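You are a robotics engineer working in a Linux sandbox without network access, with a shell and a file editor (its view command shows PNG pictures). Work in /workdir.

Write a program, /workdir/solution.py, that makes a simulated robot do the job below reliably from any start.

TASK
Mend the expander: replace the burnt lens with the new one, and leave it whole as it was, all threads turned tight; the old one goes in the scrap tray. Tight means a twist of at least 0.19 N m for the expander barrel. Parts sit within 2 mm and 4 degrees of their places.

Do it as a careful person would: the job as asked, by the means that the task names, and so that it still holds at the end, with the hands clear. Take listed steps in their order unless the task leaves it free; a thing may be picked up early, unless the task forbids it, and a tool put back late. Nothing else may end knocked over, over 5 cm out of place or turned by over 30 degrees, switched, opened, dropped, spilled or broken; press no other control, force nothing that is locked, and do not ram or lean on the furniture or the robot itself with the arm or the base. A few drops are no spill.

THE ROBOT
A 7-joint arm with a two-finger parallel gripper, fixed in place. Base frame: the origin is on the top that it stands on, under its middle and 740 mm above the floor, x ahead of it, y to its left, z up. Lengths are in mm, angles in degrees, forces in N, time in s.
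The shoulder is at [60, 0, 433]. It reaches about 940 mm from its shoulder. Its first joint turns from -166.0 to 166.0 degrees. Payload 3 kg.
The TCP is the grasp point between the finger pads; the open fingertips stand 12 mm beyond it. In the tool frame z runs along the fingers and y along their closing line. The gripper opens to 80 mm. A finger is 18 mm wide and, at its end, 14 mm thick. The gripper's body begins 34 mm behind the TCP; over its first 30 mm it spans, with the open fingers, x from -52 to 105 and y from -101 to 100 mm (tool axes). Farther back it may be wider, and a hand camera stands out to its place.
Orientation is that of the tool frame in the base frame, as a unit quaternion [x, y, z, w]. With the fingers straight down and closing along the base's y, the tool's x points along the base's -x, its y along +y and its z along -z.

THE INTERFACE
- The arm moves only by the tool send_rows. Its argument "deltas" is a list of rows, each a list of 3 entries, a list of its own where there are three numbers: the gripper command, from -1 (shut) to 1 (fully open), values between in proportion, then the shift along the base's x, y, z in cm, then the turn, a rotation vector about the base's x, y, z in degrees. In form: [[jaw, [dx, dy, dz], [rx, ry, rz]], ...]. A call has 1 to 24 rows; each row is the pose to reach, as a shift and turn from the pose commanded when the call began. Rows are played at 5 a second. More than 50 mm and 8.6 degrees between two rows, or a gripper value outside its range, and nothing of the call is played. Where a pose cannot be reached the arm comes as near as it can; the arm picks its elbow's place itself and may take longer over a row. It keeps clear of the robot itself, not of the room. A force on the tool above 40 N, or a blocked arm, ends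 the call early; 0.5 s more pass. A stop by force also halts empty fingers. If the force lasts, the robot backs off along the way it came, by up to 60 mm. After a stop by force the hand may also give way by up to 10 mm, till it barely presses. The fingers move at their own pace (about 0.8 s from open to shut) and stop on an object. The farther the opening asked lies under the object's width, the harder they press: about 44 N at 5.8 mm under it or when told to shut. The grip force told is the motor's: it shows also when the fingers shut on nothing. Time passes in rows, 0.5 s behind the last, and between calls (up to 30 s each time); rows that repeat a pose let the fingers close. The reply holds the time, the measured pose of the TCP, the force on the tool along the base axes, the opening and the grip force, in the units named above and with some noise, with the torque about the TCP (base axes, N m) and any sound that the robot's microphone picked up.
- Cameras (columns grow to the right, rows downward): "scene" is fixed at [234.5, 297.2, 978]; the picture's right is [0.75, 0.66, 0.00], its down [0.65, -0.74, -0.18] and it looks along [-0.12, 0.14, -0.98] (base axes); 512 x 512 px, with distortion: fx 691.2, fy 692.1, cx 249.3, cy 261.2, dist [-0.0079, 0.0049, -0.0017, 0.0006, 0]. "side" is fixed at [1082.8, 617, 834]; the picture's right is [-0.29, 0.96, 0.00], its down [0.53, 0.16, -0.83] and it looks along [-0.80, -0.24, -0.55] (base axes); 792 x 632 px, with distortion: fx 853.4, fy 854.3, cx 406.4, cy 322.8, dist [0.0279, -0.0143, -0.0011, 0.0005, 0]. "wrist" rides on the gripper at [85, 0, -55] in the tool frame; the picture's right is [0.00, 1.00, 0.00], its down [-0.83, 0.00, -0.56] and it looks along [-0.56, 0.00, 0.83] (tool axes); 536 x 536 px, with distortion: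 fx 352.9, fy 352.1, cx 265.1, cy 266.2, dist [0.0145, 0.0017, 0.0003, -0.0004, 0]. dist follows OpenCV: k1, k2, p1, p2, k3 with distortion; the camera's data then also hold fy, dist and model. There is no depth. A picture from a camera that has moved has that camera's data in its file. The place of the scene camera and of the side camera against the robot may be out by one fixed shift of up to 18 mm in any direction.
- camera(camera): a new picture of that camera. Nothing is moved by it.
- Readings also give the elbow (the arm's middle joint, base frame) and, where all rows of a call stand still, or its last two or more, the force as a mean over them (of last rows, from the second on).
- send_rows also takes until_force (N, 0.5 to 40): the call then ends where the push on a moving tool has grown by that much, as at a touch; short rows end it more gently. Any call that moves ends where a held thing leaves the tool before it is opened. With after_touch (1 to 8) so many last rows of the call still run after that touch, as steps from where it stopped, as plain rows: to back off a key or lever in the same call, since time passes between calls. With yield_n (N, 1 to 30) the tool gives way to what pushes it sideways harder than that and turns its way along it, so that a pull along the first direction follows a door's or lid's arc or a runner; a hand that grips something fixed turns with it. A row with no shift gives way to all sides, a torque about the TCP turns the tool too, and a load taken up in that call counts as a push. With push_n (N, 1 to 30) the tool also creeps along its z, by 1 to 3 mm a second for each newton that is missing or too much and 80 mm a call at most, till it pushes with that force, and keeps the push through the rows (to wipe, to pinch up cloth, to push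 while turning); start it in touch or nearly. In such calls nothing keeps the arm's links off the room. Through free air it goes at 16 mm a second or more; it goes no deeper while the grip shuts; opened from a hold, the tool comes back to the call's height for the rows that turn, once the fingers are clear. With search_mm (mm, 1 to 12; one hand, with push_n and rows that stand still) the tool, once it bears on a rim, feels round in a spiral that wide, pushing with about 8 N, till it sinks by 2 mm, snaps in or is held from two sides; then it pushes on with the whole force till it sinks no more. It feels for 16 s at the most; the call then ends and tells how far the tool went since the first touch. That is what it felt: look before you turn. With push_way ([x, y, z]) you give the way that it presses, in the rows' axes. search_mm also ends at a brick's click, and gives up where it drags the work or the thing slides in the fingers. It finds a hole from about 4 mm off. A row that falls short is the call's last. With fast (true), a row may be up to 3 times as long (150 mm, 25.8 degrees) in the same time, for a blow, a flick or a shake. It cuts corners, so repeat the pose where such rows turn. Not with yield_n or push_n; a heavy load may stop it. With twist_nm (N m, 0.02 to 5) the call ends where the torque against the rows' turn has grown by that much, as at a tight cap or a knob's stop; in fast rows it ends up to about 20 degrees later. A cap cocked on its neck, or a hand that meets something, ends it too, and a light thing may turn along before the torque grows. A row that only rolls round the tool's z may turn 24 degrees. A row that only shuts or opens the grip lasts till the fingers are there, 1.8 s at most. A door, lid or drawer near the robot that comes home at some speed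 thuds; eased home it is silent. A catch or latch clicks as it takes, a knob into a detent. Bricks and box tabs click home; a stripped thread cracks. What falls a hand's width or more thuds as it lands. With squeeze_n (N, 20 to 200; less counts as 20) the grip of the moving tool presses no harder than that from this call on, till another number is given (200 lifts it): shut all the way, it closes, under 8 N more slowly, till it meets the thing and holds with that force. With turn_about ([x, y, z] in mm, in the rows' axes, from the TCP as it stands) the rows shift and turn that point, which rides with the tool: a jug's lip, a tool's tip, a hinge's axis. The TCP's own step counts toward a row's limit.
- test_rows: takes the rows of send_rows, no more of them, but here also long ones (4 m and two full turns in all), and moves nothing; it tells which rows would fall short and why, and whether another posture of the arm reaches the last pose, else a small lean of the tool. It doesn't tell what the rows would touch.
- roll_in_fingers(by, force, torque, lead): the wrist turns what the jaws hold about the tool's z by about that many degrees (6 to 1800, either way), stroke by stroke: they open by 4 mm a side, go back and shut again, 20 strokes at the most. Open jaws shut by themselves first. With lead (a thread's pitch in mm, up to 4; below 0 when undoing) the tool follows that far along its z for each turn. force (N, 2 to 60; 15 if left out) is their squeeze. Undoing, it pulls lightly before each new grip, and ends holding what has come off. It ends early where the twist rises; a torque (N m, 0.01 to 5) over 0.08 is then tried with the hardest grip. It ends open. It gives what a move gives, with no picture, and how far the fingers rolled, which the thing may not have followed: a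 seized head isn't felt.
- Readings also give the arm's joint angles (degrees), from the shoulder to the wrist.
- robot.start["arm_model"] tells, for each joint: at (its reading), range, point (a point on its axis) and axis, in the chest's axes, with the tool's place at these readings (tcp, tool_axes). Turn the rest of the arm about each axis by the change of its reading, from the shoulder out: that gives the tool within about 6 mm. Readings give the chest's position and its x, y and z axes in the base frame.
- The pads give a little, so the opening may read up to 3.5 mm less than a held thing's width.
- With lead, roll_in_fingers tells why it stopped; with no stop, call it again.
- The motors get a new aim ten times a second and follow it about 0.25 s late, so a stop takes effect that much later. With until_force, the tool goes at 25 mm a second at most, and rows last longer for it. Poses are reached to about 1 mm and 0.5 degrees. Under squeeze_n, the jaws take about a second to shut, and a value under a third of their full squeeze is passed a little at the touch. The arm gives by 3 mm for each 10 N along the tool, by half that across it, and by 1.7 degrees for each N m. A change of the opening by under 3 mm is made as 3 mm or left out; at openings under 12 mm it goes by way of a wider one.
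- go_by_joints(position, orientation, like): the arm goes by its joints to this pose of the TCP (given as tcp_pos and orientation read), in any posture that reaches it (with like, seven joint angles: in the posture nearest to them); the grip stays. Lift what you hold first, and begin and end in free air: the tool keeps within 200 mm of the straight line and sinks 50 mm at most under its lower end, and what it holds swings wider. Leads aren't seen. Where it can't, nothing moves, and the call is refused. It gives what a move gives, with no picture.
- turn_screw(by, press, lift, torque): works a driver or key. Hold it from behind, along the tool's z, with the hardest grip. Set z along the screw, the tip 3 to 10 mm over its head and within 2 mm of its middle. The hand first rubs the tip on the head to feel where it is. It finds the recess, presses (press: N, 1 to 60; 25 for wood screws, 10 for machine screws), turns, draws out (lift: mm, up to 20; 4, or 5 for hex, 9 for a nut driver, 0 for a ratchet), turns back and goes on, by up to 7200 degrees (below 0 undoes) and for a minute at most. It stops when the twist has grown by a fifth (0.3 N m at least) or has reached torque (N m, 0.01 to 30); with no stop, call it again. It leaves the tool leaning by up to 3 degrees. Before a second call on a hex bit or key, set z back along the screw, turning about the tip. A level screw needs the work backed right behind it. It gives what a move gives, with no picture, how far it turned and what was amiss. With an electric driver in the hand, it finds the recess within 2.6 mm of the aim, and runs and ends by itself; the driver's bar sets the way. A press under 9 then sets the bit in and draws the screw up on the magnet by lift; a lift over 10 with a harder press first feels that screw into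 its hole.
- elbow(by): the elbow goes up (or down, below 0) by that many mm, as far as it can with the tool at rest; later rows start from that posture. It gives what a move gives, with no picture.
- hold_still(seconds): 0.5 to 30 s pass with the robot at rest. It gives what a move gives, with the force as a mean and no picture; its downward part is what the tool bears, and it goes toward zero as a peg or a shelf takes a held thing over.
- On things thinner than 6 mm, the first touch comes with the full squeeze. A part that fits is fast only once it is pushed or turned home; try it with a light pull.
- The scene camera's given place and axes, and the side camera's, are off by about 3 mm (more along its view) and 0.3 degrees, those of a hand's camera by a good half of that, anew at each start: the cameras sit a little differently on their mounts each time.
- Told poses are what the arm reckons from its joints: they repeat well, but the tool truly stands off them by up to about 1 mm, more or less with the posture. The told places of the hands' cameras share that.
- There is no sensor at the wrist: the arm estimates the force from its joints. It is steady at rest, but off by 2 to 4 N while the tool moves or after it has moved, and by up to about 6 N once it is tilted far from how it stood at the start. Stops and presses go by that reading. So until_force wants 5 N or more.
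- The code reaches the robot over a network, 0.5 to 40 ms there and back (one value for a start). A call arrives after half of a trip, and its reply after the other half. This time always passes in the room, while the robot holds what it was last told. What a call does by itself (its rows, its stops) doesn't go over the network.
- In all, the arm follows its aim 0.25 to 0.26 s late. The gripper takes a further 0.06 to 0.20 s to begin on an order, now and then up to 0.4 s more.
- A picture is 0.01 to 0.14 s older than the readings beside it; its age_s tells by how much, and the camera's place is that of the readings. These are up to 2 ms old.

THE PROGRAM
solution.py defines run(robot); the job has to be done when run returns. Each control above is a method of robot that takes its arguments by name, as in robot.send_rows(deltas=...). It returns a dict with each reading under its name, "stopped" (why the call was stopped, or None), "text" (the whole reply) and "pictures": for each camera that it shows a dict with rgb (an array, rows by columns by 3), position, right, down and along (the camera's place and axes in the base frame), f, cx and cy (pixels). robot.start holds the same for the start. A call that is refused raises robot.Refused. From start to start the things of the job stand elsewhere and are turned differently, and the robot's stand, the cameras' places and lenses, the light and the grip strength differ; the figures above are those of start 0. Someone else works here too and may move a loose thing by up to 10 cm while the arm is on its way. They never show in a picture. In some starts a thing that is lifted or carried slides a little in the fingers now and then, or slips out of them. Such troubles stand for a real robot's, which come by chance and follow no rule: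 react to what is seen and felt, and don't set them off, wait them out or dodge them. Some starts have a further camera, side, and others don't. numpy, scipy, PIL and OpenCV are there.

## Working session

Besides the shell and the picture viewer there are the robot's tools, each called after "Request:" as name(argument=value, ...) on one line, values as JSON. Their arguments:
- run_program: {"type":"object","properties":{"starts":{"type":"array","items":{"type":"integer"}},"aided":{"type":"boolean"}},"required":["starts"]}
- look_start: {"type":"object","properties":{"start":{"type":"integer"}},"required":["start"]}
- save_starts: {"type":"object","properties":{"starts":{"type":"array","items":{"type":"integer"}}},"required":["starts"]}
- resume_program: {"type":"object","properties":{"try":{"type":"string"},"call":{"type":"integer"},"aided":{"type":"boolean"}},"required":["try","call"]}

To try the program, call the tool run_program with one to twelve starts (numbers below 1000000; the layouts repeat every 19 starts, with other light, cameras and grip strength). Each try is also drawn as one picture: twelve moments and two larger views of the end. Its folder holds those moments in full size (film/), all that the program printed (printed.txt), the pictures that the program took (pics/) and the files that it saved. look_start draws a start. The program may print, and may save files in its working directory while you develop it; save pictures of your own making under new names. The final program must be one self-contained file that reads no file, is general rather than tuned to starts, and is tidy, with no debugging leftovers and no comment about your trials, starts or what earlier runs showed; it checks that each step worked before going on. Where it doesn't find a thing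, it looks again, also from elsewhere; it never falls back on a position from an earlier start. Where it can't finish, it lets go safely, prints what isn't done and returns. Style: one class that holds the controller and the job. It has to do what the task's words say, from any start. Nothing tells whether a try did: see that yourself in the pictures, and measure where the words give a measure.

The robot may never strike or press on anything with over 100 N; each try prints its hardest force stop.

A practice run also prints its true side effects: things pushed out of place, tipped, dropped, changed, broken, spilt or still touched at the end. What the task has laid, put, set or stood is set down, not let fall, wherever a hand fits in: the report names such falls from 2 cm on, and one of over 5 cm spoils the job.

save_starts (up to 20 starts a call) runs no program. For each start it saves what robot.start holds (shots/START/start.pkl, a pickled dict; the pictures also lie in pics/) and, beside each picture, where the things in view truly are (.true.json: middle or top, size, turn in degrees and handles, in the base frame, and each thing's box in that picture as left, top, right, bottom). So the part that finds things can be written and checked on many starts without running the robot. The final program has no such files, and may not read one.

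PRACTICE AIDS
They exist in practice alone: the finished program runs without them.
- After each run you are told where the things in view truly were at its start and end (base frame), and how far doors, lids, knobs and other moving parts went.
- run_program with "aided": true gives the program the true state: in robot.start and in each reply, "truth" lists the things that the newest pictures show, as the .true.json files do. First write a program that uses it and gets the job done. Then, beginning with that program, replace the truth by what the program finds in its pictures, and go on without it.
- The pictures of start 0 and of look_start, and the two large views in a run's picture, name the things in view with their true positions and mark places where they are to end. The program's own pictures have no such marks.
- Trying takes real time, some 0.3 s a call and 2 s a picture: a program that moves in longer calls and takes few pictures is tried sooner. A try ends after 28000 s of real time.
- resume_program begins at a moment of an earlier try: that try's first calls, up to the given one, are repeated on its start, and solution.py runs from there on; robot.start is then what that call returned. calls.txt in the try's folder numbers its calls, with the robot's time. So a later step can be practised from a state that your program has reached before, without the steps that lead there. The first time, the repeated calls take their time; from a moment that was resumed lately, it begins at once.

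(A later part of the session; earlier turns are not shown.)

```bash
cd /workdir; cat w/p/7job.py
```

```text
    # ---- handling ----

    def grip(self, load):
        """Shut the fingers. Returns whether they have the load between them."""
        self.set_jaws(0, squeeze_n=SQUEEZE)
        return -4 < self.now["width"] - 2 * PARTS[load[0]]["radius"] < 1.5

    def release(self):
        self.held = None
        if self.jaw == -1:
            self.set_jaws(np.clip(self.now["width"] + 12, 50, 80))

    def take(self, load, hang):
        self.held, self.hang = load, hang
        self.places.pop(load, None)
        self.stacked = tuple(part for part in self.stacked if part not in load)

    def check_hold(self):
        """See which parts of the load are still in the fingers, and how far they have slid."""
        view, load = self.look(), self.held
        for lost, part in enumerate(load):
            hang = self.hang + UP * (PARTS[part]["seat"] - PARTS[load[0]]["seat"])
            slide = self.slide(view, part, self.tcp + self.turned(hang, self.yaw),
                               hang[2] + PARTS[part]["height"] + FINGERTIP)
            self.log("hold", part, slide, hang)
            if slide is not None:
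                self.held, self.hang = load[lost:], hang - UP * slide * (slide > 1.5)
                if lost:
                    raise InterruptedError(f"the {load[0]} has slipped out of the fingers")
                return

    def pick(self, load):
        """Look at a load from above and from close by, and take hold of it."""
        aside = self.aside(load)
        self.set_jaws(self.opening(load))
        for _ in range(4):
            place = self.places.get(load, self.seat(load))
            yaw = self.station(load, place, aside)
            self.look()
            if self.moved:
                continue
            if load in self.places and load not in self.seen:
                break
            place = self.places.get(load, place)
            self.move(place + UP * (self.height(load) + LOOK_HEIGHT), yaw, until_force=10)
            found, share, _ = self.fit([self.look()], load, place)
            self.log("inspect", load[0], place, found - place, share)
            if share < 0.45 or self.moved:
                continue
            place = found if load in self.places else place
            grip = place + self.turned(np.array([aside, 0, PARTS[load[0]]["grip"]]), yaw)
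            if self.move(grip + 5 * UP, yaw, step=5, until_force=8) or self.move(grip, yaw, step=2, until_force=8):
                continue
            if self.grip(load):
                self.yaws[load] = yaw
                self.take(load, self.turned(place - self.tcp, -yaw) * [1, 0, 1])
                return
            self.set_jaws(self.opening(load))
        self.places.pop(load, None)
        raise InterruptedError(f"the {load[0]} could not be taken where it was")

    def square(self, load):
        """Pinch a load at each joint from two sides, so that parts that lie askew drop into one another."""
        place, aside, lowest = self.places.get(load, self.seat(load)), self.aside(load), PARTS[load[0]]
        for _ in range(2):
            self.set_jaws(self.opening(load) + 10)
            yaw = self.station(load, place, aside)
            for part in load:
                height = max(lowest["grip"], PARTS[part]["seat"] - lowest["seat"] + FINGERTIP + 1)
                if not self.move(place + self.turned(np.array([aside, 0, height]), yaw), yaw, step=5, until_force=8):
                    self.grip(load)
                    self.set_jaws(self.opening(load) + 10)
            self.yaws[load] = yaw + 90

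    def carry(self, target):
        """Take the held load above the place that target() gives. Returns that place and the yaw."""
        for _ in range(4):
            place = target()
            yaw = self.yaws[self.held] = self.station(self.held, place, -self.hang[0])
            self.check_hold()
            if not self.moved:
                break
        return place, yaw

    def gap(self, place):
        """How far the held load's foot is above that place."""
        return self.tcp[2] + self.hang[2] - place[2]

    def lower(self, place, yaw):
        """Bring the held load's foot down on that place, or till it meets something."""
        self.touch(place - self.turned(self.hang, yaw), yaw)
        if self.gap(place) > 1.5:
            self.check_hold()
        self.log("lowered", self.held[0], place, self.gap(place))

    def set_down(self, target):
        """Stand the held load at the place that target() gives, and see that it stands."""
        load = self.held
        for _ in range(3):
            place, yaw = self.carry(target)
            place = self.grounded(self.tray if self.in_tray(place) else place)
            self.lower(place, yaw)
            if self.gap(place) < 8:
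                break
            self.table_map[self.apart(self.cells, place) < 30] = 0
        self.release()
        self.places[load] = place
        self.rise(TRAVEL_HEIGHT)
        self.look()
        if load not in self.seen:
            del self.places[load]
            raise InterruptedError(f"the {load[0]} does not stand where it was put")

    def park(self):
        self.set_down(lambda: self.parking(self.held))

    def insert(self):
        """Set the held load into the expander, working it past the rims that stop it short."""
        load = self.held
        seat, yaw = self.carry(lambda: self.seat(load))
        over_ring = [self.seat(PILE) + UP * (self.height(PILE) - SPIGOT)] if load == BARREL else []
        for place in over_ring + [seat]:
            self.lower(place, yaw)
            if self.gap(place) > 1.5:
                self.send(count=8, push_n=10)
                self.log("pressed", self.gap(place))
            if self.gap(place) > 2.5:
                self.send(count=4, push_n=10, search_mm=3)
                self.log("searched", self.gap(place))
            if self.gap(place) > 2.5:
                raise InterruptedError(f"the {load[0]} did not go in")
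        self.release()
        self.stacked += load
        self.move(seat + UP * (self.height(load) + LOOK_HEIGHT), yaw)
        if not self.seated(self.look(), load[-1]):
            raise InterruptedError(f"the {load[-1]} does not sit in its place")

    # ---- the barrel's thread ----

    def straddle(self):
        """Bring the open fingers down round the barrel. Returns the yaws between which they can turn it."""
        low, high = self.stroke()
        self.set_jaws(self.opening(BARREL))
        self.hover(BARREL, self.seat(BARREL), (low + high) / 2)
        if self.move(self.seat(BARREL) + UP * PARTS["barrel"]["grip"], self.yaw, step=5, until_force=8):
            raise InterruptedError("the hand met something over the barrel")
        return low, high

    def turn_barrel(self, first, last, **options):
        """Grip the barrel anew at the first yaw and turn it to the last. Returns whether that ended early."""
        self.release()
        self.roll(first)
        self.move(self.seat(BARREL) + UP * PARTS["barrel"]["grip"], first)
        if not self.grip(BARREL):
            raise InterruptedError("the barrel could not be gripped")
        if self.wound == 0:
            self.send(-1.5 * UP)
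        self.stroke_start = self.tcp, self.yaw
        stopped = self.roll(last, **options)
        self.wound -= self.wrap(self.yaw - self.stroke_start[1])
        return stopped

    def unscrew(self):
        """Undo the barrel stroke by stroke till it follows a light pull."""
        low, high = self.straddle()
        centres = []
        while self.wound > high - low:
            self.turn_barrel(low, high)
            # the hand, shut on the barrel, has gone round the expander's true axis
            start, yaw = self.stroke_start
            spin = np.exp(1j * np.radians(self.yaw - yaw))
            centres.append((complex(*self.tcp[:2]) - spin * complex(*start[:2])) / (1 - spin))
            centre = np.mean(centres[len(centres) // 2:])
            self.axis = np.array([centre.real, centre.imag])
        for _ in range(30):
            if self.wound <= 0:
                # at the very start of its thread the barrel comes free only after it has gone in a little
                self.wound = 0
                self.turn_barrel(low + 20, low)
            # half strokes leave the wrist room to lift
            self.turn_barrel(low, (low + high) / 2)
            start = self.tcp
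            if self.wound <= 0 and not self.send(7 * UP, count=5, until_force=9) and self.tcp[2] > start[2] + 4:
                self.log("pull", self.wound, self.tcp[2] - start[2], self.axis)
                self.wound = 0
                self.take(BARREL, UP * (self.seat(BARREL)[2] - start[2]))
                return
        raise RuntimeError("the barrel did not come off")

    def wrench(self, first):
        """Turn the barrel slowly to its stop, lean on it and let go. Returns whether it stood a firm twist."""
        self.turn_barrel(first, first - 45, step=4, twist_nm=FIRM_TWIST)
        start = self.yaw
        self.roll(start - 6, step=1.5)
        self.wound += self.wrap(start - self.yaw)
        loaded = self.now["wrist_torque"][2]
        self.release()
        self.log("twist", self.wound, loaded, self.now["wrist_torque"][2])
        return self.wound > THREAD_TURN + 3 and loaded - self.now["wrist_torque"][2] > 0.8 * FIRM_TWIST

    def tighten(self):
        """Screw the barrel on, quickly at first, till it has gone all the way and stands a firm twist."""
        low, high = self.straddle()
        for _ in range(60):
            left = THREAD_TURN - 30 - self.wound
            if left < 10:
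                break
            self.turn_barrel(high, max(low, high - left), step=15, twist_nm=FIRM_TWIST)
        self.tight = left < 10 and any(self.wrench(high - 4 * (attempt % 4)) for attempt in range(12))
        if not self.tight:
            self.unscrew()
            raise InterruptedError("the barrel did not go home")
        self.rise(TRAVEL_HEIGHT)
        if not self.seated(self.look(), "barrel"):
            raise InterruptedError("the barrel does not sit in its place")
        self.overlook(self.polar(self.axis)[1])
        self.look()

    # ---- the job ----

    def scrapped(self):
        return BURNT in self.places and self.in_tray(self.places[BURNT])

    def step(self):
        """Do the next thing that the job needs. Returns False when there is none."""
        opening = self.stacked[:1] == BURNT
        if opening and self.stacked[-1:] == BARREL:
            self.unscrew()
            self.park()
        elif opening and self.stacked[1:]:
            self.pick(self.stacked[1:])
            self.park()
        elif opening or BURNT in self.places and not self.scrapped():
            self.pick(BURNT)
            self.set_down(lambda: self.grounded(self.tray))
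        elif self.stacked != WHOLE:
            self.pick(next(load for load in self.places if load[0] == WHOLE[len(self.stacked)]))
            self.insert()
        elif not self.tight:
            self.tighten()
        else:
            return False
        return True

    def mend(self):
        """Work through the job, taking stock after each mishap, unless the same one keeps coming back."""
        prepare, mishaps = self.survey, []
        while True:
            try:
                prepare()
                prepare = self.take_stock
                while self.step():
                    pass
                return
            except InterruptedError as mishap:
                mishaps.append(str(mishap))
                if mishaps.count(str(mishap)) > 3:
                    raise
                print(f"Taking stock: {mishap}.")
                self.log("MISHAP", mishap)

    def withdraw(self):
        """Set down what is held, if that can be done, and lift the open hand clear."""
        for move in (lambda: self.held and self.park(), self.release, lambda: self.rise(TRAVEL_HEIGHT + 30)):
            try:
                move()
            except Exception as error:
                print(f"While withdrawing: {error}.")

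    def run(self):
        try:
            self.mend()
        except Exception as error:
            print(f"Stopped: {error}.")
            self.log(traceback.format_exc())
            self.withdraw()
        goals = {"the burnt lens is not in the scrap tray": self.scrapped(),
                 "the new lens is not fitted": self.stacked[:1] == NEW,
                 "the expander is not whole": self.stacked[1:] == WHOLE[1:],
                 "the barrel has not been tightened": self.tight}
        undone = [goal for goal, reached in goals.items() if not reached]
        print("Not done: " + "; ".join(undone) + "." if undone else "The expander is mended.")


def run(robot):
    ExpanderRepair(robot).run()
```

```bash
cd /workdir; cat w/p/1geo.py w/p/2see.py w/p/6find.py; cat w/dev.py w/dip.py w/ed.py w/lg.sh w/tr.sh w/sm.sh w/res.sh; ls
```

```text
    # ---- geometry ----

    @staticmethod
    def heading(angle):
        angle = np.radians(angle)
        return np.stack([np.cos(angle), np.sin(angle)], -1)

    @staticmethod
    def upright(yaw, lean=0.0):
        return Rotation.from_euler("ZXY", [yaw, 180, lean], degrees=True).as_matrix()

    @staticmethod
    def wrap(angle):
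        return (angle + 180) % 360 - 180

    @staticmethod
    def apart(place, other):
        return np.linalg.norm(np.asarray(place)[..., :2] - np.asarray(other)[..., :2], axis=-1)

    @staticmethod
    def turned(points, angle):
        """Points turned about the vertical."""
        return points @ Rotation.from_euler("z", angle, degrees=True).as_matrix().T

    @staticmethod
    def depth(region):
        """For each cell of the map, how far it lies inside the region; below 0 outside."""
        inside, outside = (cv2.distanceTransform(part.astype(np.uint8), cv2.DIST_L2, 5) for part in (region, ~region))
        return np.clip(inside - outside, -MAP_REACH, MAP_REACH) * CELL

    @staticmethod
    def sections(load):
        """Colour, radius, lower and upper height of each part's body over the load's foot."""
        foot = PARTS[load[0]]["seat"]
        return [(part["colour"], part["radius"], part["seat"] - foot + SPIGOT * (part["colour"] != "black"),
                 part["seat"] - foot + part["height"]) for part in map(PARTS.get, load)]

    def height(self, load):
        return self.sections(load)[-1][3]

    def polar(self, place):
        x, y = np.moveaxis(np.asarray(place)[..., :2] - self.shoulder, -1, 0)
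        return np.hypot(x, y), np.degrees(np.arctan2(y, x))

    # ---- seeing ----

    def tinted(self, picture):
        """The picture with its brightness and colours reckoned against the table's."""
        colour = cv2.GaussianBlur(picture["rgb"].astype(np.float32), (0, 0), 0.8) / self.table_colour
        colour /= np.percentile(colour.mean(2), 70)
        light = colour.mean(2)
        chroma = colour @ np.exp(2j * np.pi * np.arange(3) / 3) / (light + 0.08)
        maps = {"black": np.log(0.85 / (light + 0.02)) / 1.2}
        for name, (hue, low, full) in COLOURS.items():
            turned = chroma * np.exp(-1j * np.radians(hue))
            maps[name] = (turned.real - abs(turned.imag) - low) / (full - low)
        maps = {name: np.clip(value, 0, 1).astype(np.float32) for name, value in maps.items()}
        return dict(picture, light=light, chroma=chroma, **maps)

    def project(self, view, points, mount=0.0):
        """Pixels of points; mount is a further shift of the camera along its own axes."""
        axes = np.array([view["right"], view["down"], view["along"]])
        x, y, z = np.moveaxis((points - view["position"]) @ axes.T - self.mount - mount, -1, 0)
        z = np.maximum(z, 1)
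        x, y = np.clip(x / z, -2, 2), np.clip(y / z, -2, 2)
        k1, k2, p1, p2, k3 = view.get("dist", [0] * 5)
        r2 = x * x + y * y
        gain = 1 + r2 * (k1 + r2 * (k2 + r2 * k3))
        return np.stack([
            view["cx"] + view["f"] * (x * gain + 2 * p1 * x * y + p2 * (r2 + 2 * x * x)),
            view["cy"] + view.get("fy", view["f"]) * (y * gain + 2 * p2 * x * y + p1 * (r2 + 2 * y * y))], -1)

    @staticmethod
    def sample(image, pixels, outside=0.0):
        return cv2.remap(image.astype(np.float32), pixels.astype(np.float32), None, cv2.INTER_LINEAR,
                         borderValue=outside)

    def plan(self, view, image, z):
        """The image as it falls on the level z, in the cells of the map."""
        return self.sample(image, self.project(view, np.dstack([self.cells, np.full(self.cells.shape[:2], z)])))

    def fit(self, views, load, place, mount_play=0.0):
        """Fit the outline of the load, standing near that place, to its colour edges.

        Returns its place, the share of its top part's outline that was seen, and the shift of the
        camera's mount, which is fitted along if it is given some play.
        """
        ways, rim = self.heading(np.arange(0, 360, 5)), np.c_[self.heading(np.arange(0, 360, 3)), np.zeros(120)]
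        sections, first = self.sections(load), np.r_[place, 0, 0, 0]

        def outline(guess):
            return np.array([[self.project(
                view, guess[:3] + np.vstack([radius * rim + low * UP, radius * rim + high * UP]), guess[3:])
                for _, radius, low, high in sections] for view in views])

        def extents(guess):
            return (outline(guess) @ ways.T).max(2).ravel()

        play = np.array([20, 20, 0] + [mount_play] * 3)
        guess, free = first.copy(), np.flatnonzero(play)
        stiffness = np.diag(1.0 / np.square(play[free]))
        for reach in (14, 7, 4, 4):
            points = outline(guess)
            outermost = (points @ ways.T).argmax(2)
            shown = outermost < len(rim)
            shown[:, -1] = True
            steps = np.arange(-reach - 1.5, reach + 1.6, 0.5)
            lines = np.take_along_axis(points, outermost[..., None], 2)[..., None, :] + ways[:, None] * steps[:, None]
            profiles = np.array([[self.sample(view[section[0]], line, np.nan)
                                  for section, line in zip(sections, across)] for view, across in zip(views, lines)])
            falls = np.nan_to_num(profiles[..., :-6] - profiles[..., 6:]).reshape(-1, len(steps) - 6)
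            peak = np.maximum(falls - 0.7 * falls.max(1, keepdims=True), 0)
            peak *= abs(steps[3:-3] - steps[3:-3][falls.argmax(1), None]) < 2.5
            edges = extents(guess) + peak @ steps[3:-3] / (peak.sum(1) + 1e-9)
            sharp = np.clip(falls.max(1) / 0.1 - 1, 0, 1) * shown.ravel()
            for _ in range(3):
                misses = edges - extents(guess)
                slopes = np.array([(extents(guess + 0.1 * np.eye(6)[k]) - edges + misses) / 0.1 for k in free])
                weighted = slopes * sharp / (1 + (3 * misses / reach) ** 2)
                guess[free] += np.linalg.solve(weighted @ slopes.T + stiffness,
                                               weighted @ misses - stiffness @ (guess - first)[free])
        tolerance = 1 + 0.013 * np.ptp(points[:, -1, :, 0], axis=1).mean()
        hits = (sharp * (abs(edges - extents(guess)) < tolerance)).reshape(shown.shape)
        return guess[:3], hits[:, -1].mean(), guess[3:]

    def spot(self, views, load, foot, least=0.55):
        """Where the views show at least that share of the load, upright on the level foot.

        Returns (votes, place) for each find, the surest first.
        """
        colour, radius, _, top = self.sections(load)[-1]
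        out = np.hypot(*np.mgrid[-20:21, -20:21]) * CELL
        face, around = abs(out - radius + 4) < 3, abs(out - radius - 6) < 3
        finds = []
        for view in views:
            scores = cv2.filter2D(self.plan(view, view[colour], foot + top), -1,
                                  face / face.sum() - around / around.sum())
            peaks = (scores > 0.2) & (scores == cv2.dilate(scores, np.ones((15, 15), np.uint8)))
            for cell in self.cells[peaks][np.argsort(-scores[peaks])[:6]]:
                place, share, _ = self.fit([view], load, [*cell, foot])
                if share > least and self.glass_fits(view, load, place):
                    finds.append((share, place))
        finds = [(sum(share * max(1 - (self.apart(place, other) / 20) ** 2, 0) for share, other in finds), place)
                 for _, place in finds]
        return sorted((find for find in finds if len(views) == 1 or find[0] > 1), key=lambda find: -find[0])

    def glass_fits(self, view, load, place):
        """False for the wrong one of the red lenses: the burnt glass is brown in its middle, the new one blue."""
        glass = place + np.dstack([*np.mgrid[-5:6, -5:6], np.full((11, 11), 12)])
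        brown = np.median(self.sample(view["chroma"].real, self.project(view, glass)))
        return not (load == NEW and brown > -0.06 or load == BURNT and brown < -0.2)

    def slide(self, view, part, place, most):
        """How far under that place the view shows the part's foot, if it shows the part within most of it."""
        colour, edge = PARTS[part]["band"]
        facing = np.degrees(np.arctan2(*(view["position"] - place)[1::-1]))
        arc = np.c_[PARTS[part]["radius"] * self.heading(facing + np.arange(-35, 36, 5)), np.full(15, edge)]
        slides = np.arange(-8, max(most, 0) + 3, 0.25)
        profile = self.sample(view[colour], self.project(view, place + arc - UP * slides[:, None, None])).mean(1)
        steps = np.correlate(profile, np.r_[np.ones(12), 0, -np.ones(12)] / 12) - 0.005 * abs(slides[12:-12])
        return slides[12:-12][steps.argmax()] if steps.max() > 0.2 else None

    def spot_tray(self, view):
        """The tray's middle and the heading of its sides, if the view shows it whole."""
        yellow = (self.plan(view, view["yellow"], TRAY_RIM) > 0.5).astype(np.uint8)
        yellow = cv2.morphologyEx(yellow, cv2.MORPH_OPEN, np.ones((3, 3), np.uint8))
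        for contour in cv2.findContours(yellow, cv2.RETR_EXTERNAL, cv2.CHAIN_APPROX_SIMPLE)[0]:
            middle, sides, turn = cv2.minAreaRect(self.cells[contour[:, 0, 1], contour[:, 0, 0]].astype(np.float32))
            filled = cv2.contourArea(contour) * CELL ** 2 > 0.7 * np.prod(sides)
            if filled and np.all(abs(np.sort(sides) - TRAY_SIDES - 4) < 14):
                return np.r_[middle, turn]
        return None

    def plain_ground(self, view):
        """The cells where the view shows bare table, and those where it shows the floor beyond its edge."""
        chroma = cv2.GaussianBlur(np.dstack([view["chroma"].real, view["chroma"].imag]), (0, 0), 2)
        light = cv2.GaussianBlur(np.log(view["light"] + 0.05), (0, 0), 1)
        plain = cv2.morphologyEx(light, cv2.MORPH_GRADIENT, np.ones((3, 3), np.uint8)) < 0.07
        beige = (np.linalg.norm(chroma, axis=2) < 0.09) & (view["light"] > 0.4)
        table, floor, rest = (self.plan(view, mask, 0) for mask in (plain & beige, plain & ~beige, ~plain | beige))
        table = self.depth(self.depth(table > 0.9) > 15) > -15
        floor = (floor > 0.9) & (self.depth(rest < 0.1) > 45)
        return table, self.depth(floor) > -60

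    # ---- keeping track of things ----

    def seat(self, load):
        unwound = PITCH * np.clip(THREAD_TURN - self.wound, 0, THREAD_TURN) / 360 if load == BARREL else 0
        return np.r_[self.axis, PARTS[load[0]]["seat"] + unwound]

    def in_tray(self, place):
        return self.apart(place, self.tray) < 50

    def grounded(self, place):
        """That place on the table, or on the tray's floor."""
        return np.r_[place[:2], TRAY_FLOOR * self.in_tray(place)]

    def missing(self):
        return set(PARTS).difference(self.stacked, self.held or (), *self.places)

    def unclaimed(self, load, place):
        """Whether something seen at that place can be the load rather than another known thing."""
        others = [self.axis] + [stand for other, stand in self.places.items() if other != load]
        return all(self.apart(place, other) > 35 for other in others) and self.read(self.table_map, place) > -25

    def look(self):
        """Take a picture from the wrist and note where it shows the loose things now."""
        view = self.tinted(self.robot.camera(camera="wrist")["pictures"]["wrist"])
        self.seen, self.moved = set(), False
        tray = self.spot_tray(view)
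        if tray is not None and self.apart(tray, self.tray) < 150:
            self.moved, self.tray = self.apart(tray, self.tray) > 12, tray
        for load, known in self.places.items():
            found = [place for _, place in self.spot([view], load, known[2])
                     if self.apart(place, known) < 125 and self.unclaimed(load, place)]
            if found:
                self.places[load] = self.grounded(min(found, key=lambda place: self.apart(place, known)))
                self.seen.add(load)
                self.moved |= self.apart(self.places[load], known) > 12
        return view

    def sweep(self):
        """Yield a growing list of views from high up, spreading out from where the scene camera looks."""
        scene = self.robot.start["pictures"]["scene"]
        aim = np.array(scene["position"]) - np.array(scene["along"]) * scene["position"][2] / scene["along"][2]
        pictures = []
        if self.tcp[2] < 2 * TRAVEL_HEIGHT:
            self.rise(TRAVEL_HEIGHT)
            self.overlook(self.polar(self.tcp)[1])
        self.rise(SURVEY_HEIGHT)
        for turns in ((-22, 0, 22), (33, -33), (-11, 11)):
            for turn in turns:
                with suppress(self.robot.Refused):
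                    self.overlook(np.clip(self.polar(aim)[1] + turn, -150, 150))
                pictures.append(self.robot.camera(camera="wrist")["pictures"]["wrist"])
            if self.table_colour is None:
                middles = [picture["rgb"][40:330, 140:400] for picture in pictures]
                self.table_colour = np.median(middles, (0, 1, 2)).astype(np.float32)
            yield [self.tinted(picture) for picture in pictures]

    def look_round(self):
        """Views of the expander from as far round as the hand can turn."""
        (low, high), top = self.stroke(), self.seat(BARREL) + UP * self.height(BARREL)
        middle, views = (low + high) / 2, []
        self.hover(BARREL, self.seat(BARREL), middle)
        for yaw, height in ((middle, 75), (low, LOOK_HEIGHT), (middle, LOOK_HEIGHT), (high, LOOK_HEIGHT)):
            self.move(top + UP * height, yaw)
            views.append(self.look())
        return views

    def survey(self):
        """Find the expander, the new lens, the tray and the bare table, and how the camera sits on its mount."""
        for views in self.sweep():
            barrels, lenses = self.spot(views, BARREL, PARTS["barrel"]["seat"]), self.spot(views, NEW, 0)
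            trays = [tray for tray in map(self.spot_tray, views) if tray is not None]
            if barrels and lenses and trays:
                self.axis, self.places[NEW], self.tray = barrels[0][1][:2], lenses[0][1], trays[-1]
                self.map_table(views)
                place, share, mount = self.fit(self.look_round(), BARREL, self.seat(BARREL), mount_play=3)
                self.log("calibrated", place[:2], share, mount)
                if share > 0.45:
                    self.axis, self.mount = place[:2], mount
                    return
        raise RuntimeError("the expander, the new lens and the tray were not all found")

    def map_table(self, views):
        """Chart the table; the things that are tracked by name count as bare table."""
        bare, floor = np.any([self.plain_ground(view) for view in views], 0)
        ground = np.dstack([self.cells, np.zeros(bare.shape)])
        tracked = [(*self.axis, 0, 0, 0, 95, 100), (*self.places[NEW][:2], 0, 0, 0, 45, 100),
                   (*self.tray, 55, 55, 15, 100)]
        bare |= self.clearance(ground, tracked) < 0
        labels = cv2.connectedComponents(bare.astype(np.uint8))[1]
        bare = labels == labels.flat[self.apart(self.cells, self.axis).argmin()]
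        self.table_map = self.depth(bare)
        self.air_map = self.depth(bare | floor | (self.clearance(ground, ROBOT_BLOCKS) < 30))

    def identify(self, views, askew=False):
        """Enter the missing parts that the views show standing on the table, alone or in piles, askew or not."""
        finds = [(votes, load, place) for load in LOADS if set(load) <= self.missing()
                 for votes, place in self.spot(views, load, 0, 0.3 if askew and len(load) > 1 else 0.55)]
        for _, load, place in sorted(finds, key=lambda find: -find[0]):
            if set(load) <= self.missing() and self.unclaimed(load, place):
                self.places[load] = self.grounded(place)
                self.log("identified", load, place)

    def search(self):
        """Look for the missing parts from high up; at the last, a pile that leans will do."""
        for views in self.sweep():
            self.identify(views)
            if not self.missing():
                return
        self.identify(views, askew=True)

    def present(self, view, part):
        """Whether the view shows the part's colour in the expander, at about its height."""
        return self.slide(view, part, self.seat((part,)), 10) is not None

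    def seated(self, view, part):
        """Whether the view shows the part square in its seat with nothing on top of it."""
        if part == "barrel":
            return self.present(view, part)
        place, share, _ = self.fit([view], (part,), self.seat((part,)))
        self.log("seated", part, place[:2] - self.axis, share)
        return share > 0.55 and self.apart(place, self.axis) < 3

    def take_stock(self):
        """After a mishap: free the hand, see what is in the expander, search for the rest and square the piles."""
        if not self.held:
            self.release()
        self.rise(TRAVEL_HEIGHT)
        self.identify([self.look()])
        if self.held:
            self.park()
        views, loose = self.look_round(), sum(self.places, ())
        order = (NEW if BURNT in self.places or NEW[0] in self.stacked else BURNT) + PILE + BARREL
        self.stacked = order = tuple(takewhile(lambda part: part not in loose, order))
        while self.stacked and not any(self.present(view, self.stacked[-1]) for view in views):
            self.stacked = self.stacked[:-1]
        askew = self.stacked and not any(self.seated(view, self.stacked[-1]) for view in views)
        for view in views:
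            self.identify([view])
        if self.missing() and not askew:
            self.search()
        self.log("stock", self.stacked, self.places)
        if askew:
            self.square(order[1:4] or order)
            raise InterruptedError("the parts in the expander lay askew")
        if self.missing() & set(WHOLE):
            raise InterruptedError("not found standing upright: " + ", ".join(sorted(self.missing())))
        for load in self.places:
            if len(load) > 1:
                self.square(load)



# ---- dev ----
import pickle, time, traceback
np.set_printoptions(precision=2, suppress=True, linewidth=220)
class Proxy:
    def __init__(s, robot):
        s.r = robot; s.start = robot.start; s.Refused = robot.Refused; s.n = 0; s.t0 = time.time(); s.pics = []; s.f = open('trace.txt', 'w'); s.truth = {}; s.path = []; s.last = robot.start
        for t in robot.start.get('truth', []) or []: s.truth[t['name']] = t
    def __getattr__(s, name):
        def call(**kw):
            s.n += 1
            try: rep = getattr(s.r, name)(**kw)
            except s.Refused as e:
                print(s.n, name, 'REFUSED', e, file=s.f); raise
            opt = {k: v for k, v in kw.items() if k not in ('deltas', 'position', 'orientation', 'like')}
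            if 'deltas' in kw: opt['rows'] = (len(kw['deltas']), round(kw['deltas'][-1][0], 2), np.round(np.array(kw['deltas'][-1][1]) * 10, 1).tolist(), np.round(kw['deltas'][-1][2], 1).tolist())
            if name == 'camera':
                s.pics.append((s.n, rep, s.last))
                ch = []
                for t in rep.get('truth', []) or []:
                    o = s.truth.get(t['name']); s.truth[t['name']] = t
                    if 'centre' in t and (o is None or o['centre'] != t['centre'] or o['tilt'] != t['tilt']): ch.append((t['name'], t['centre'], t['tilt']))
                print(s.n, 'camera', ch, file=s.f)
            elif 'tcp_pos' in rep:
                m = Rotation.from_quat(rep['orientation']).as_matrix()
                extra = [l for l in rep['text'].split('\n') if not l.startswith('stop') and l.split(':')[0] not in ('mean force', 'time_s', 'tcp_pos', 'orientation', 'contact_force', 'wrist_torque', 'width', 'finger_force', 'joint angles', 'elbow', "joints allow a turn about the tool's z of", 'taken', 'chest position', 'chest axes')]
                line = f"{s.n} {name[:4]} {opt} R{time.time()-s.t0:.0f} t{rep['time_s']} p{rep['tcp_pos']} yaw {np.degrees(np.arctan2(m[0,1],-m[1,1])):.1f} tilt {np.degrees(np.arccos(min(1,-m[2,2]))):.1f} F{rep['contact_force']} T{rep['wrist_torque']} w{rep['width']} {rep['finger_force']} q{[int(v) for v in rep['joint angles']]} {rep['stopped'] or ''} {extra or ''}"
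                print(line, file=s.f)
                if any('first touch' not in l for l in extra) or (rep['stopped'] and 'asked' not in rep['stopped']): print('  !', s.n, name[:4], round(rep['tcp_pos'][2]), (rep['stopped'] or '').replace('stopped in ', '')[:45], str(extra)[-70:])
                s.path.append((s.n, name, s.last['joint angles'], rep['joint angles'], rep['width'])); s.last = rep
            else: print(s.n, name, opt, rep['text'], file=s.f)
            s.f.flush()
            return rep
        return call
_run = run
def _log(self, *a):
    a = [round(float(v), 2) if isinstance(v, (float, np.floating)) else v for v in a]
    print('  #', *a, file=self.robot.f)
    if a[0] == 'MISHAP': pickle.dump({k: v for k, v in self.__dict__.items() if k not in ('robot', 'now', 'cells')}, open('state%d.pkl' % self.robot.n, 'wb'))
ExpanderRepair.log = _log
def run(robot):
    p = Proxy(robot)
    try: _run(p)
    except Exception: print(traceback.format_exc()[-300:]); print(traceback.format_exc(), file=p.f); p.camera(camera='wrist'); p.hold_still(seconds=2); p.camera(camera='wrist')
    finally:
        p.f.close(); pickle.dump(dict(pics=[(n, {k: v for k, v in r.items() if k != 'pictures'}, {c: {k: v for k, v in q.items() if k != 'rgb'} for c, q in r['pictures'].items()}, l) for n, r, l in p.pics], path=p.path, truth=p.truth), open('log.pkl', 'wb'))
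exec(open('/workdir/w/rl.py').read())
import re
res=[]
for d in sum([sorted(glob.glob(f'/workdir/runs/{p}_start*')) for p in sys.argv[1:]],[]):
    name=os.path.basename(d); L=pickle.load(open(d+'/log.pkl','rb'))
    r=R(); r.start=load(int(name.split('start')[1])%19); e=ExpanderRepair(r)
    tr=open(d+'/trace.txt').read(); ax=np.array(re.search(r'calibrated \[([^]]*)\]',tr).group(1).split(),float)
    frc={int(m[0]):float(m[1]) for m in re.findall(r'^(\d+) go_b.* w[\d.]+ ([\d.]+) q',tr,re.M)}
    for n,nm,a,b,w in L['path']:
        if nm!='go_by_joints': continue
        q=np.linspace(a,b,40); t,T,_,_=e.forward(q); held=frc[n]>5
        hang,rad=(57.5,27) if held and w>50 else (26,21) if held else (12,0)
        pts=np.array([[rad*np.cos(u),rad*np.sin(u),hang] for u in np.arange(0,6.28,.4)]+[[x,s*(w/2+o),12] for x in(-9,9) for s in(-1,1) for o in (0,16)])
        if not held: pts=pts[-8:]
        W=t[:,None]+np.einsum('nij,pj->npi',T,pts)
        near=np.linalg.norm(W[...,:2]-ax,axis=2)<21+4
        res.append((name,n,'B' if hang>50 else 'L' if held else '-',W[...,2].min(),W[...,2][near].min() if near.any() else 999,min(t[0,2],t[-1,2])-t[:,2].min(),np.degrees(np.arccos(-T[:,2,2].clip(-1,1))).max()))
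for k in 'BL-':
    s=[x for x in res if x[2]==k]; print(k,len(s))
    print('  lowest near axis',[(x[0][4:],x[1],round(x[4])) for x in sorted(s,key=lambda x:x[4])[:8]])
    print('  lowest',[(x[0][4:],x[1],round(x[3]),round(x[5]),round(x[6])) for x in sorted(s,key=lambda x:x[3])[:8]])
def rep(f,a,b):
    p=f'/workdir/w/p/{f}.py'; s=open(p).read()
    assert s.count(a)==1,(f,s.count(a),a[:60]); open(p,'w').write(s.replace(a,b))
def fn(f,name,new):
    """replace a method"""
    import re
    p=f'/workdir/w/p/{f}.py'; s=open(p).read()
    m=re.search(r'(    @\w+\n)?    def '+name+r'\(.*?\n\n(?=    def |    @|    # ----|\ndef |\Z)',s,re.S); assert m,name
    open(p,'w').write(s[:m.start()]+new+s[m.end():])
# lg.sh RUN : log lines
awk '/^[0-9]+ /{n=$1} /^  #/ && !/centre|pull|stroke/{print n, $0}' /workdir/runs/$1/trace.txt | sed -E 's/ +/ /g; s/; the commanded.*//' | cut -c1-${2:-130}
# tr.sh RUN lo hi [width] : compact trace between call numbers
awk -v lo=$2 -v hi=$3 '/^[0-9]+ /{n=$1} n>=lo && n<=hi' /workdir/runs/$1/trace.txt | sed -E "s/send \{/{/; s/'rows': //; s/'until_force'/uf/; s/out of reach, approached as far as the arm can//; s/; the commanded pose.*//; s/the force on the tool changed by as much as was asked/FORCE/; s/ T\[[^]]*\]//; s/, \[-?0\.[0-9], -?0\.[0-9], -?0\.[0-9]\]\)/)/; s/, /,/g" | cut -c1-${4:-170}
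# sm.sh PREFIX : one line per run with holds, insertions and twists
for d in /workdir/runs/$1_start*; do echo -n "${d##*start}: "; grep -hE "# (hold|twist|pressed|searched|MISHAP)" $d/trace.txt | sed -E 's/\[.*//; s/# hold//; s/ lens//; s/barrel/B/; s/spacer/S/; s/burnt/o/; s/new/n/; s/# //' | tr -d '\n' | sed -E 's/ +/ /g'; echo; done
# res.sh RUN CALL : build for resume_program with the state saved at that call
s=${1##*start}; sh /workdir/w/exp.sh $((s % 19)) <<E

def _run(robot):
    e = ExpanderRepair(robot); e.__dict__.update(pickle.load(open('/workdir/runs/$1/state$2.pkl', 'rb'))); e.survey = e.take_stock
    $3
    e.run()
E
__pycache__
pics
runs
shots
solution.py
start0
w
```

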